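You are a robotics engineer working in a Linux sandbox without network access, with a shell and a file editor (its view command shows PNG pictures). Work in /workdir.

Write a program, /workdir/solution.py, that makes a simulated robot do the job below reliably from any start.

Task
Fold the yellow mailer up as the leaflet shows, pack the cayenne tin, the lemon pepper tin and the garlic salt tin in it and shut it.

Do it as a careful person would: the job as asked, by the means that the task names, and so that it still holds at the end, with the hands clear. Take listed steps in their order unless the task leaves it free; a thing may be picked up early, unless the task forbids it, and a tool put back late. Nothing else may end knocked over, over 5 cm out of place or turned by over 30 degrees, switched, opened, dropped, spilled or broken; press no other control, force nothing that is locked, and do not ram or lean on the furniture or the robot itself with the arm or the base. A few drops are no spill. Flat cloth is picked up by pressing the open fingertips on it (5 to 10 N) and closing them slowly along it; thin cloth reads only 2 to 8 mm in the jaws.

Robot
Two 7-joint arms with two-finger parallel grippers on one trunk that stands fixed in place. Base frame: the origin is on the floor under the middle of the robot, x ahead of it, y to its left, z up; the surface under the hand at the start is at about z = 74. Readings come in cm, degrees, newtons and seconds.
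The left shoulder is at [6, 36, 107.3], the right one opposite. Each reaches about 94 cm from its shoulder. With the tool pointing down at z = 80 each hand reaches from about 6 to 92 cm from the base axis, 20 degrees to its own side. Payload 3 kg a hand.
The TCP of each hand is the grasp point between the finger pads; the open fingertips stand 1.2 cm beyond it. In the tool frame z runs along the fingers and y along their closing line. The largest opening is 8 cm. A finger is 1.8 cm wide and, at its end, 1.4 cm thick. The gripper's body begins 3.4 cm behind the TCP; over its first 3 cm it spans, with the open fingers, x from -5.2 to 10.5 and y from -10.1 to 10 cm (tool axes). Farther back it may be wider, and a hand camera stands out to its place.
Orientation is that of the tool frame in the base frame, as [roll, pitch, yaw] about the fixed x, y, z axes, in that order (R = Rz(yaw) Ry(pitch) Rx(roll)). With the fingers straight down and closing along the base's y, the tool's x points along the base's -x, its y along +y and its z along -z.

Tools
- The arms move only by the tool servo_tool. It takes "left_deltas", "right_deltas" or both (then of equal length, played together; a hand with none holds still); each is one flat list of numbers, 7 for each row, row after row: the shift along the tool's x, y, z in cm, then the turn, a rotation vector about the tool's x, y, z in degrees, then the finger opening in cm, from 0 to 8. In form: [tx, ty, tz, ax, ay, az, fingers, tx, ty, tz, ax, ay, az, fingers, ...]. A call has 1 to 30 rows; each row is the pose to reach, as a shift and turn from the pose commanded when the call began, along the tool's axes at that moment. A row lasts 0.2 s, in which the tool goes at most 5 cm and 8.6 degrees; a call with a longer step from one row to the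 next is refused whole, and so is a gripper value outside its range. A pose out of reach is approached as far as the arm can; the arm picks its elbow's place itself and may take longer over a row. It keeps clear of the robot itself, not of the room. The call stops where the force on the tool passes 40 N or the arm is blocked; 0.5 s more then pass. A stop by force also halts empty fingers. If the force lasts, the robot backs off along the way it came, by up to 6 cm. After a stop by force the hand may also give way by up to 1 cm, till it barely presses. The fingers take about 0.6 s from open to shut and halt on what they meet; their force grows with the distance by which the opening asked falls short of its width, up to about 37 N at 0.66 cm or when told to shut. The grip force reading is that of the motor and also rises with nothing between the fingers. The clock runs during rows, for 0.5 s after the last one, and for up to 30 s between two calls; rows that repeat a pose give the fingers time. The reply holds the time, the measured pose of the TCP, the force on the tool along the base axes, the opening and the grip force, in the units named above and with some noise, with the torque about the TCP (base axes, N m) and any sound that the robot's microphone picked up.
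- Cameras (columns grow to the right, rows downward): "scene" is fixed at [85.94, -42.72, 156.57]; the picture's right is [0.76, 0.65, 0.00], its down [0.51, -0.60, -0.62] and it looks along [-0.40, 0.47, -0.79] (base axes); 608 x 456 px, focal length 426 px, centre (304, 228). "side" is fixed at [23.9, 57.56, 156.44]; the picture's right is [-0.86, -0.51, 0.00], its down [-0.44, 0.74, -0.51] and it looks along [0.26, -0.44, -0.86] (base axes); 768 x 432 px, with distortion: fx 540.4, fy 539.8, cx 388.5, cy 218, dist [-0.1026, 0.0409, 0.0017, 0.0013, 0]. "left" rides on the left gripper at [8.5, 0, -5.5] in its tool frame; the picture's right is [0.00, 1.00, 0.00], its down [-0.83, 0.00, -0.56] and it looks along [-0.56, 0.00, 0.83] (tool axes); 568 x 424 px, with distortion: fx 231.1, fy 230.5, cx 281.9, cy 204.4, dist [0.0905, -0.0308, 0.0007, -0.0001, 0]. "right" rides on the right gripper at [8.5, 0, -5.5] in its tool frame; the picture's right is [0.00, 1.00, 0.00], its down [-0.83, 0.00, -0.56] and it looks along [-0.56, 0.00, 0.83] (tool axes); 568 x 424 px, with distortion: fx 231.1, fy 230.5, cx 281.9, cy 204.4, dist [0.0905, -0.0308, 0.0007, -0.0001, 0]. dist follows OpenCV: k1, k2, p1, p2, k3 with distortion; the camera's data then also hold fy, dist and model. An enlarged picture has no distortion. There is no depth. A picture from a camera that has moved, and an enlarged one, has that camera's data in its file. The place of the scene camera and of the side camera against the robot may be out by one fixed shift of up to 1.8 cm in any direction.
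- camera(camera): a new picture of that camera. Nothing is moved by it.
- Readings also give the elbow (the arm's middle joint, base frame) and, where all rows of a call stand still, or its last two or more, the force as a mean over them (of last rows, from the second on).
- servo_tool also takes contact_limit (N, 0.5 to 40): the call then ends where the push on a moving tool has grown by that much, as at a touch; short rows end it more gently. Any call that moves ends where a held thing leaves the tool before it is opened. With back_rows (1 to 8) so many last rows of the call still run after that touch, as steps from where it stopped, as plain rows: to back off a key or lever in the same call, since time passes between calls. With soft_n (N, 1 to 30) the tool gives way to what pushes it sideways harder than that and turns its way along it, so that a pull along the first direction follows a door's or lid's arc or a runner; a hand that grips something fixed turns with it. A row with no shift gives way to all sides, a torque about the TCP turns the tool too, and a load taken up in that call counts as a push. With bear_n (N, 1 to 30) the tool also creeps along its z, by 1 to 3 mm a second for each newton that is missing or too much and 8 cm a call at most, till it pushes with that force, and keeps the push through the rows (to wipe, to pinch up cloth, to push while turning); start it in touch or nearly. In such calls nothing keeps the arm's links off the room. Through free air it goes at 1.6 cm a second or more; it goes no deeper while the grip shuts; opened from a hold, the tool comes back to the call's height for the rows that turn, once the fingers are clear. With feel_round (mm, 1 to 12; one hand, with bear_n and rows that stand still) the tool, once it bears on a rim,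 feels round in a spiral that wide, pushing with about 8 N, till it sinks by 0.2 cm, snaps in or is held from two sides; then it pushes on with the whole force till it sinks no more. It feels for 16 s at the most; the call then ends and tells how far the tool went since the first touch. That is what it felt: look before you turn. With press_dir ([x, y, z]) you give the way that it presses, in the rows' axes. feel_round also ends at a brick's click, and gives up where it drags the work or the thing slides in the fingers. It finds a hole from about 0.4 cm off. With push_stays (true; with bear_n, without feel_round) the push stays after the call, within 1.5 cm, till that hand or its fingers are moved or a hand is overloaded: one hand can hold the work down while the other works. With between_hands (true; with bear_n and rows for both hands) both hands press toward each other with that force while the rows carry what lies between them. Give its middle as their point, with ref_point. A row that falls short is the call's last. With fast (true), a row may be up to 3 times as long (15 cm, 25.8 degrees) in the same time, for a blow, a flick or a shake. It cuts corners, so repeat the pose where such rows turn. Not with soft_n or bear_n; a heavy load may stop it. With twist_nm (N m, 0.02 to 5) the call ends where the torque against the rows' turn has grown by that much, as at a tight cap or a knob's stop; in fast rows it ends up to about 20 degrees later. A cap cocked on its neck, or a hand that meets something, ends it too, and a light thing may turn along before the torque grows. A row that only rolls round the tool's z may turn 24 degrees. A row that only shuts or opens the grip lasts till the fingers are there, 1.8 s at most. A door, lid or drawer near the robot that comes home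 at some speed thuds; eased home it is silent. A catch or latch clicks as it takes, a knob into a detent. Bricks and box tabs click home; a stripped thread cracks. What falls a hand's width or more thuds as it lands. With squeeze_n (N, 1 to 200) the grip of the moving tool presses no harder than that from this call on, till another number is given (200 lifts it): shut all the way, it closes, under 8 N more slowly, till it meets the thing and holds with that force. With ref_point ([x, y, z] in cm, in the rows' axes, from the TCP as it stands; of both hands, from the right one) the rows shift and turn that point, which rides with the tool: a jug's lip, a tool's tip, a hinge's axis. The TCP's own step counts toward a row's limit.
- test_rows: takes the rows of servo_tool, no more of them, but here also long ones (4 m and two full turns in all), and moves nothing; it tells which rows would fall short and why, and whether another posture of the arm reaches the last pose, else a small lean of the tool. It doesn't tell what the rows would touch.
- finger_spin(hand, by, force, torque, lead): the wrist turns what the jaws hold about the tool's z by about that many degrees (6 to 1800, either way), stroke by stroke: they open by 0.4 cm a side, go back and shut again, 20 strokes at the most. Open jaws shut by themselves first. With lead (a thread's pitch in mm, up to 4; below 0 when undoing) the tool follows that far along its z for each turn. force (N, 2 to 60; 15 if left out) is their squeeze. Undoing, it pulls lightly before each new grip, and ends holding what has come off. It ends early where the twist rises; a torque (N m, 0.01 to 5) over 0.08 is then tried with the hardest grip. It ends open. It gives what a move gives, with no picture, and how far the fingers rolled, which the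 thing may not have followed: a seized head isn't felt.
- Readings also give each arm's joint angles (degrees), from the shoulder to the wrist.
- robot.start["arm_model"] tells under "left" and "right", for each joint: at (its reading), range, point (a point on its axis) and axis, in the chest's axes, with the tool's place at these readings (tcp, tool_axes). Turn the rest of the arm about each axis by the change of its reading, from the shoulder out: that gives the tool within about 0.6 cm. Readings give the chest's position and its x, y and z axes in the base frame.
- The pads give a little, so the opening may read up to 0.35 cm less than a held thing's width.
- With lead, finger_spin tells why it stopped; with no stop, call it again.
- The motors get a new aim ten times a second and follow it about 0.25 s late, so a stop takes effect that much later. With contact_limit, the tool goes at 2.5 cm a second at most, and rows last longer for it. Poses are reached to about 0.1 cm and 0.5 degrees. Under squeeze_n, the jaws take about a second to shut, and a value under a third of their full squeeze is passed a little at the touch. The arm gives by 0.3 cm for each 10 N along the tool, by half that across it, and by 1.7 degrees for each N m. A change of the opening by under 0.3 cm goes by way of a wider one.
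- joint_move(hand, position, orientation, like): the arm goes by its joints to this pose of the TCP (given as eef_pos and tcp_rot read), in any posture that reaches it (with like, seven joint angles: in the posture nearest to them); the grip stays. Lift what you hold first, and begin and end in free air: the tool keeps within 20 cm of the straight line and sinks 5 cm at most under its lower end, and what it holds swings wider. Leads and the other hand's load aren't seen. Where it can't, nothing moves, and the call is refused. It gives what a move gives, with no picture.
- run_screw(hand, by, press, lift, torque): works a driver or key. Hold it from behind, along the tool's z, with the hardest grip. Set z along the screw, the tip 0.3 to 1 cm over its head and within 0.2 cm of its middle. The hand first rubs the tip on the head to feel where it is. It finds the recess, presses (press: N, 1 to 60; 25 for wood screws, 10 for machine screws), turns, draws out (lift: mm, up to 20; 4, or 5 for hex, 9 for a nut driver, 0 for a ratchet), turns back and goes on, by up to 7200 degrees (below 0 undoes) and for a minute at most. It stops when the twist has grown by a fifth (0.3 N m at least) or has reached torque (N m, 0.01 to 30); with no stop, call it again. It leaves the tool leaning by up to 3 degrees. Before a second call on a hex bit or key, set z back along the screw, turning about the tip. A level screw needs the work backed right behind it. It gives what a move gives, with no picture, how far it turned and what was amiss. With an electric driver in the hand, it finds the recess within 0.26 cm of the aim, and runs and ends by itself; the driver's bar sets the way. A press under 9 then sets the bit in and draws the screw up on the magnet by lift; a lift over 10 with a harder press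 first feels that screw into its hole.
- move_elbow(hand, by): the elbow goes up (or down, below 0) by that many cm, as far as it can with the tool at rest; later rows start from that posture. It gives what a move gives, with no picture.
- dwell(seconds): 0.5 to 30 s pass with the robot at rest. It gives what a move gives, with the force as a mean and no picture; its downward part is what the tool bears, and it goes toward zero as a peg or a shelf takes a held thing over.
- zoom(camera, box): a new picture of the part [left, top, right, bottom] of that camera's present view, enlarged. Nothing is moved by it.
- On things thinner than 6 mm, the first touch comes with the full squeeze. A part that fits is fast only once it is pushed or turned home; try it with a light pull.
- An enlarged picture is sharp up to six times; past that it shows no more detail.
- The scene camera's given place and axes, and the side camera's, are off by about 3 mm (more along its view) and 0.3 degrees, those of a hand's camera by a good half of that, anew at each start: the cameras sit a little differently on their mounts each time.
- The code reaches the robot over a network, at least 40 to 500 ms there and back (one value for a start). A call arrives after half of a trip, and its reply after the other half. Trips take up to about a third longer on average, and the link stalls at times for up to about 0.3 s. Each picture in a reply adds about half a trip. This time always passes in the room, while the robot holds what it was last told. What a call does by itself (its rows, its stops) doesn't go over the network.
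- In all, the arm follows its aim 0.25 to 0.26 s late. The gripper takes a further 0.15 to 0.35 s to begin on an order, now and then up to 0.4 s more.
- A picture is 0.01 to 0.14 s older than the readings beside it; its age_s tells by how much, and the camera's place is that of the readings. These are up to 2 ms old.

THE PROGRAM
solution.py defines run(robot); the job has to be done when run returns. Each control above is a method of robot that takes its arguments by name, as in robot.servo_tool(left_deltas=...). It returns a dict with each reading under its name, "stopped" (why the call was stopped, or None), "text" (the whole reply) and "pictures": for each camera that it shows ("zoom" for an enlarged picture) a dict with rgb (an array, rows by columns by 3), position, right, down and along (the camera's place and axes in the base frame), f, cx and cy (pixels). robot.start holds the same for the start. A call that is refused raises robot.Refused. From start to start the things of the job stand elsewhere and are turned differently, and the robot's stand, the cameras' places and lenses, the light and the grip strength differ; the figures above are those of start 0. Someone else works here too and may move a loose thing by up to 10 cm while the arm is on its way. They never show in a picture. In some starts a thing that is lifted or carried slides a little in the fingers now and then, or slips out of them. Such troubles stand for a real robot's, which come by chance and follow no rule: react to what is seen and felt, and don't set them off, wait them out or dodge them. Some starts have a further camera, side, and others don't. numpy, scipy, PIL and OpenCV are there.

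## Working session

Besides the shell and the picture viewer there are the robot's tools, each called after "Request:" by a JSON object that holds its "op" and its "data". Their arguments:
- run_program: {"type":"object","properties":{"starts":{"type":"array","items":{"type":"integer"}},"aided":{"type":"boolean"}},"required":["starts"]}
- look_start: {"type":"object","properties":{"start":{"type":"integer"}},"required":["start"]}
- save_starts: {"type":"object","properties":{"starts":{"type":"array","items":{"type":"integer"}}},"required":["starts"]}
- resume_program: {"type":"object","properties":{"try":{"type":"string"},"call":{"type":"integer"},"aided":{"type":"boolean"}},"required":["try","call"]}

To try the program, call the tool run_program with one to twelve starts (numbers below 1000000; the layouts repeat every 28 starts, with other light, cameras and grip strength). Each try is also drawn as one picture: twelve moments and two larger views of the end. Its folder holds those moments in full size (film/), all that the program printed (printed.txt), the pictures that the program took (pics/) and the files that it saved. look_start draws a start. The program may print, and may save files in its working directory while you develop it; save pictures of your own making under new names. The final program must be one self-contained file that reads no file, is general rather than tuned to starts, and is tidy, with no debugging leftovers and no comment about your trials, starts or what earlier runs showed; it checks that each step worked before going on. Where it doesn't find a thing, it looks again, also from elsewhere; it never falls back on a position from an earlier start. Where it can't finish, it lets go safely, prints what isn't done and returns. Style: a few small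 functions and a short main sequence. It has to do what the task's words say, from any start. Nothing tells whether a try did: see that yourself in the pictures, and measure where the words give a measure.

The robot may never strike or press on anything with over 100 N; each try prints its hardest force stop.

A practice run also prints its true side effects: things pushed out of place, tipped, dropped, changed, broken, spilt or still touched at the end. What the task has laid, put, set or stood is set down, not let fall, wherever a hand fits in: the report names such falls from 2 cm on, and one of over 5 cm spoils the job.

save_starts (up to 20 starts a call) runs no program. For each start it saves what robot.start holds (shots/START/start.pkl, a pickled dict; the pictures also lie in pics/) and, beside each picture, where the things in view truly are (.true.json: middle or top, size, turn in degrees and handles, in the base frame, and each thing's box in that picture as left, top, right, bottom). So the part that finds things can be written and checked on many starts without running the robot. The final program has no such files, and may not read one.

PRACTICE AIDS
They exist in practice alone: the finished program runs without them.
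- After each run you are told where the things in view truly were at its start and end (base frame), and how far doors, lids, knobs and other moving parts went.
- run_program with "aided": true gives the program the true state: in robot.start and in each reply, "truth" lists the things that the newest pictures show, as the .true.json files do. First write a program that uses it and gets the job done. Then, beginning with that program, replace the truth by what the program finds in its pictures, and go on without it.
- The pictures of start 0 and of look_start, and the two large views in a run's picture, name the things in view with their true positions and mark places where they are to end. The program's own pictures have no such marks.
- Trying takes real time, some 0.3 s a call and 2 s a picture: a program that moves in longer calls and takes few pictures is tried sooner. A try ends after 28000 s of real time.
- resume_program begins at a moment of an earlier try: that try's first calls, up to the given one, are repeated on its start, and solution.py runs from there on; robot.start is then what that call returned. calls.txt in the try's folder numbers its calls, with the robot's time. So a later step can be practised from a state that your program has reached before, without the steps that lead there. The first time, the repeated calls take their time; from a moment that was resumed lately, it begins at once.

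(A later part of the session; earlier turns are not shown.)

Request:
{"op": "resume_program", "data": {"try": "077_start14", "call": 173, "aided": true}}

```text
start 14: the program ran to its end; ended at 488 s after 28 calls; force stops 0; side effects: none; picture: runs/081_start14/film.png
truly, at the start (base frame, cm): yellow mailer middle [52.2, 21.9, 74.1], turned -23.0 degrees; cayenne tin middle [47.2, -18.7, 75.6], turned -105.0 degrees; yellow mailer inside top [52.4, 22.3, 74.3], turned -23.0 degrees; lemon pepper tin middle [55.3, -21.3, 75.6], turned -110.0 degrees; garlic salt tin middle [63.4, -24.0, 75.6], turned -104.0 degrees; yellow mailer back wall middle [55.3, 29.4, 74.1], turned to -0.0 degrees (shut 90.0, open 0.0); yellow mailer right back ear middle [66.1, 24.7, 74.1], turned to 0.0 degrees (shut 90.0, open 0.0); yellow mailer right lid wing middle [68.4, 32.6, 74.1], turned to 0.0 degrees (shut 90.0, open 0.0); yellow mailer lid middle [58.4, 36.7, 74.1], turned to -0.0 degrees (shut 90.0, open 0.0); yellow mailer right outer wall middle [64.0, 17.0, 74.1], turned to -0.0 degrees (shut 90.0, open 0.0); yellow mailer right wall top middle [67.0, 15.7, 74.1], turned to -0.0 degrees (shut 90.0, open 0.0); yellow mailer tuck flap middle [61.3, 43.7, 74.1], turned to -0.0 degrees (shut 90.0, open 0.0); yellow mailer right inner wall middle [70.0, 14.5, 74.1], turned to -0.0 degrees (shut 90.0, open 0.0); yellow mailer left back ear middle [44.4, 33.8, 74.1], turned to 0.0 degrees (shut 90.0, open 0.0); yellow mailer left lid wing middle [48.4, 40.9, 74.1], turned to 0.0 degrees (shut 90.0, open 0.0); yellow mailer front wall middle [49.1, 14.5, 74.1], turned to 0.0 degrees (shut 90.0, open 0.0)
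truly, at the end (base frame, cm): yellow mailer middle [49.0, 22.2, 74.1], turned -89.0 degrees; cayenne tin middle [48.2, -8.2, 74.8], turned -148.0 degrees; yellow mailer right wall top middle [49.2, 12.7, 80.1], turned to 87.2 degrees (shut 90.0, open 0.0); yellow mailer right outer wall middle [49.2, 12.4, 77.1], turned to 89.5 degrees (shut 90.0, open 0.0); yellow mailer right inner wall middle [49.2, 13.1, 77.2], turned to 92.1 degrees (shut 90.0, open 0.0); yellow mailer right lid wing middle [49.3, 13.8, 77.7], turned to 96.3 degrees (shut 90.0, open 0.0); yellow mailer right front ear middle [45.9, 12.7, 77.2], turned to 89.4 degrees (shut 90.0, open 0.0); yellow mailer lid middle [49.1, 22.2, 79.8], turned to 91.3 degrees (shut 90.0, open 0.0); yellow mailer left wall top middle [48.9, 31.7, 80.1], turned to 88.0 degrees (shut 90.0, open 0.0); yellow mailer tuck flap middle [44.1, 22.2, 77.0], turned to 88.1 degrees (shut 90.0, open 0.0); yellow mailer front wall middle [43.6, 22.1, 77.1], turned to 83.4 degrees (shut 90.0, open 0.0); yellow mailer back wall middle [54.1, 22.3, 77.1], turned to 91.3 degrees (shut 90.0, open 0.0); yellow mailer left lid wing middle [49.0, 30.8, 77.7], turned to 93.4 degrees (shut 90.0, open 0.0); yellow mailer left outer wall middle [48.9, 32.1, 77.1], turned to 89.5 degrees (shut 90.0, open 0.0); yellow mailer left inner wall middle [48.9, 31.4, 77.2], turned to 91.3 degrees (shut 90.0, open 0.0); yellow mailer left front ear middle [45.7, 31.7, 77.2], turned to 89.5 degrees (shut 90.0, open 0.0)
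truly, parts that move: yellow mailer back wall turns from 90 (shut) to 0 (open) degrees: -0 at the start, -0 to 91.3 on the way, 91.3 at the end; yellow mailer right back ear turns from 90 (shut) to 0 (open) degrees: 0 at the start, 0 to 90.2 on the way, 89.8 at the end; yellow mailer right lid wing turns from 90 (shut) to 0 (open) degrees: 0 at the start, 0 to 96.5 on the way, 96.3 at the end; yellow mailer lid turns from 90 (shut) to 0 (open) degrees: -0 at the start, -34.8 to 91.4 on the way, 91.3 at the end; yellow mailer right outer wall turns from 90 (shut) to 0 (open) degrees: -0 at the start, -0 to 90.4 on the way, 89.5 at the end; yellow mailer right wall top turns from 90 (shut) to 0 (open) degrees: -0 at the start, -0 to 87.3 on the way, 87.2 at the end; yellow mailer tuck flap turns from 90 (shut) to 0 (open) degrees: -0 at the start, -0 to 110.6 on the way, 88.1 at the end; yellow mailer right inner wall turns from 90 (shut) to 0 (open) degrees: -0 at the start, -0 to 92.1 on the way, 92.1 at the end
[1] rim R[10.18 -0.43  6.52] M=49.0,22.1,-90.1 bw=84 fw=86 l=-35 lwt=88 rbe=89 rfe=89 riw=92 rlwg=96 row=90 rwt=87 tf=45
[2] bear R[10.   -0.45  5.96] F[ 2.2 -5.5 29.6] M=49.0,22.1,-89.8 liw=91 rbe=90 rfe=90
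[3] behind L[-3.13 14.38 12.41] M=49.1,22.1,-89.7 fw=85 llwg=94
[4] th42 L[-2.87 -0.44 11.89] F[-0.8  0.8  2.2] M=49.1,22.2,-89.8 bw=91 l=46
[5] square L[ 1.73  0.12 10.79] d[ 0.23 -0.03 -0.05] F[0.1 1.6 0.8] M=49.1,22.2,-89.7 fw=83 tf=44
[6] opened L[ 1.64 -2.39 13.37] F[-0.   2.3 -0.1] M=49.0,22.2,-89.5 l=45 llwg=93
[7] (42, 45, 3.8, 6.5) L[ 1.6  -2.77 11.6 ] l=46 tf=48
[8] (42, 60, 3.7, 6.4) L[ 1.51 -2.58 10.99] F[ 0.3 -0.6  2.4] g6.49 l=47 tf=62
[9] (42, 75, 3.6, 6.2) L[ 1.59 -2.35 10.55] F[ 0.  -2.2  1.8] l=48 tf=74
[10] (41, 90, 3.4, 5.9) L[ 1.58 -1.93 10.1 ] F[ 0.1 -2.2  3.1] M=49.1,22.2,-89.3 bw=90 l=50 tf=88
[11] (40, 102, 3.3, 5.6) L[ 1.59 -1.62  9.72] F[-0.4 -3.1  3.1] g5.21 l=51 tf=99
[12] (37, 110, 3.2, 5.2) L[ 1.58 -1.51  9.22] d[ 0.08 -0.21  0.06] F[-2.5 -3.9  5.3] g5.06 M=49.1,22.2,-89.6 l=53 tf=106
[13] (31, 110, 3.1, 4.6) L[ 1.6  -1.36  8.57] d[ 0.1  -0.05  0.22] F[-1.  -1.9  6.8] g5.32 M=49.1,22.2,-89.8 bw=91 l=55 tf=111
[14] (26, 108, 2.7, 4.5) L[ 1.64 -1.49  8.12] d[ 0.14 -0.02  0.17] F[-0.8 -0.3  4.5] g5.55 l=60 tf=109
[15] (21, 104, 2.1, 4.5) L[ 1.65 -1.4   7.94] d[0.15 0.27 0.27] F[0.3 3.7 3.9] g5.71 M=49.1,22.2,-89.1 l=61 tf=110
[16] (16, 99, 1.6, 4.5) L[ 1.63 -1.64  7.6 ] d[0.13 0.21 0.28] rot1.3 F[-0.1  4.5  5.5] g5.71 l=66 tf=107
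   [18] pic scene  
   [20] pic left  
[21] 14 L[ 1.57 -2.64  7.44] F[0.5 4.5 3. ] g6.97 l=72 tf=99
[22] 6 L[ 1.56 -3.29  6.91] d[0.06 0.15 0.2 ] F[-0.3  3.2  3.3] g6.99 M=49.0,22.2,-89.0 l=80 tf=96
[23] 0 L[ 1.56 -3.83  6.25] F[1.4 0.4 2.7] g6.98 M=49.0,22.2,-89.2 l=88 tf=91
[24] -4 L[ 1.56 -4.12  6.  ] d[0.06 0.06 0.16] F[0.4 3.6 3.1] g6.99 l=91 lfe=90 tf=88
[25] up L[ 1.53 -4.22  9.77] 
[27] dwell L[-14.93   0.05  20.02] R[13.07 -0.39  9.48] d[ 0.04  0.01 -0.39] F[-0.1  0.6  1.2] M=49.0,22.2,-89.0 rfe=89
   [28] pic scene
```

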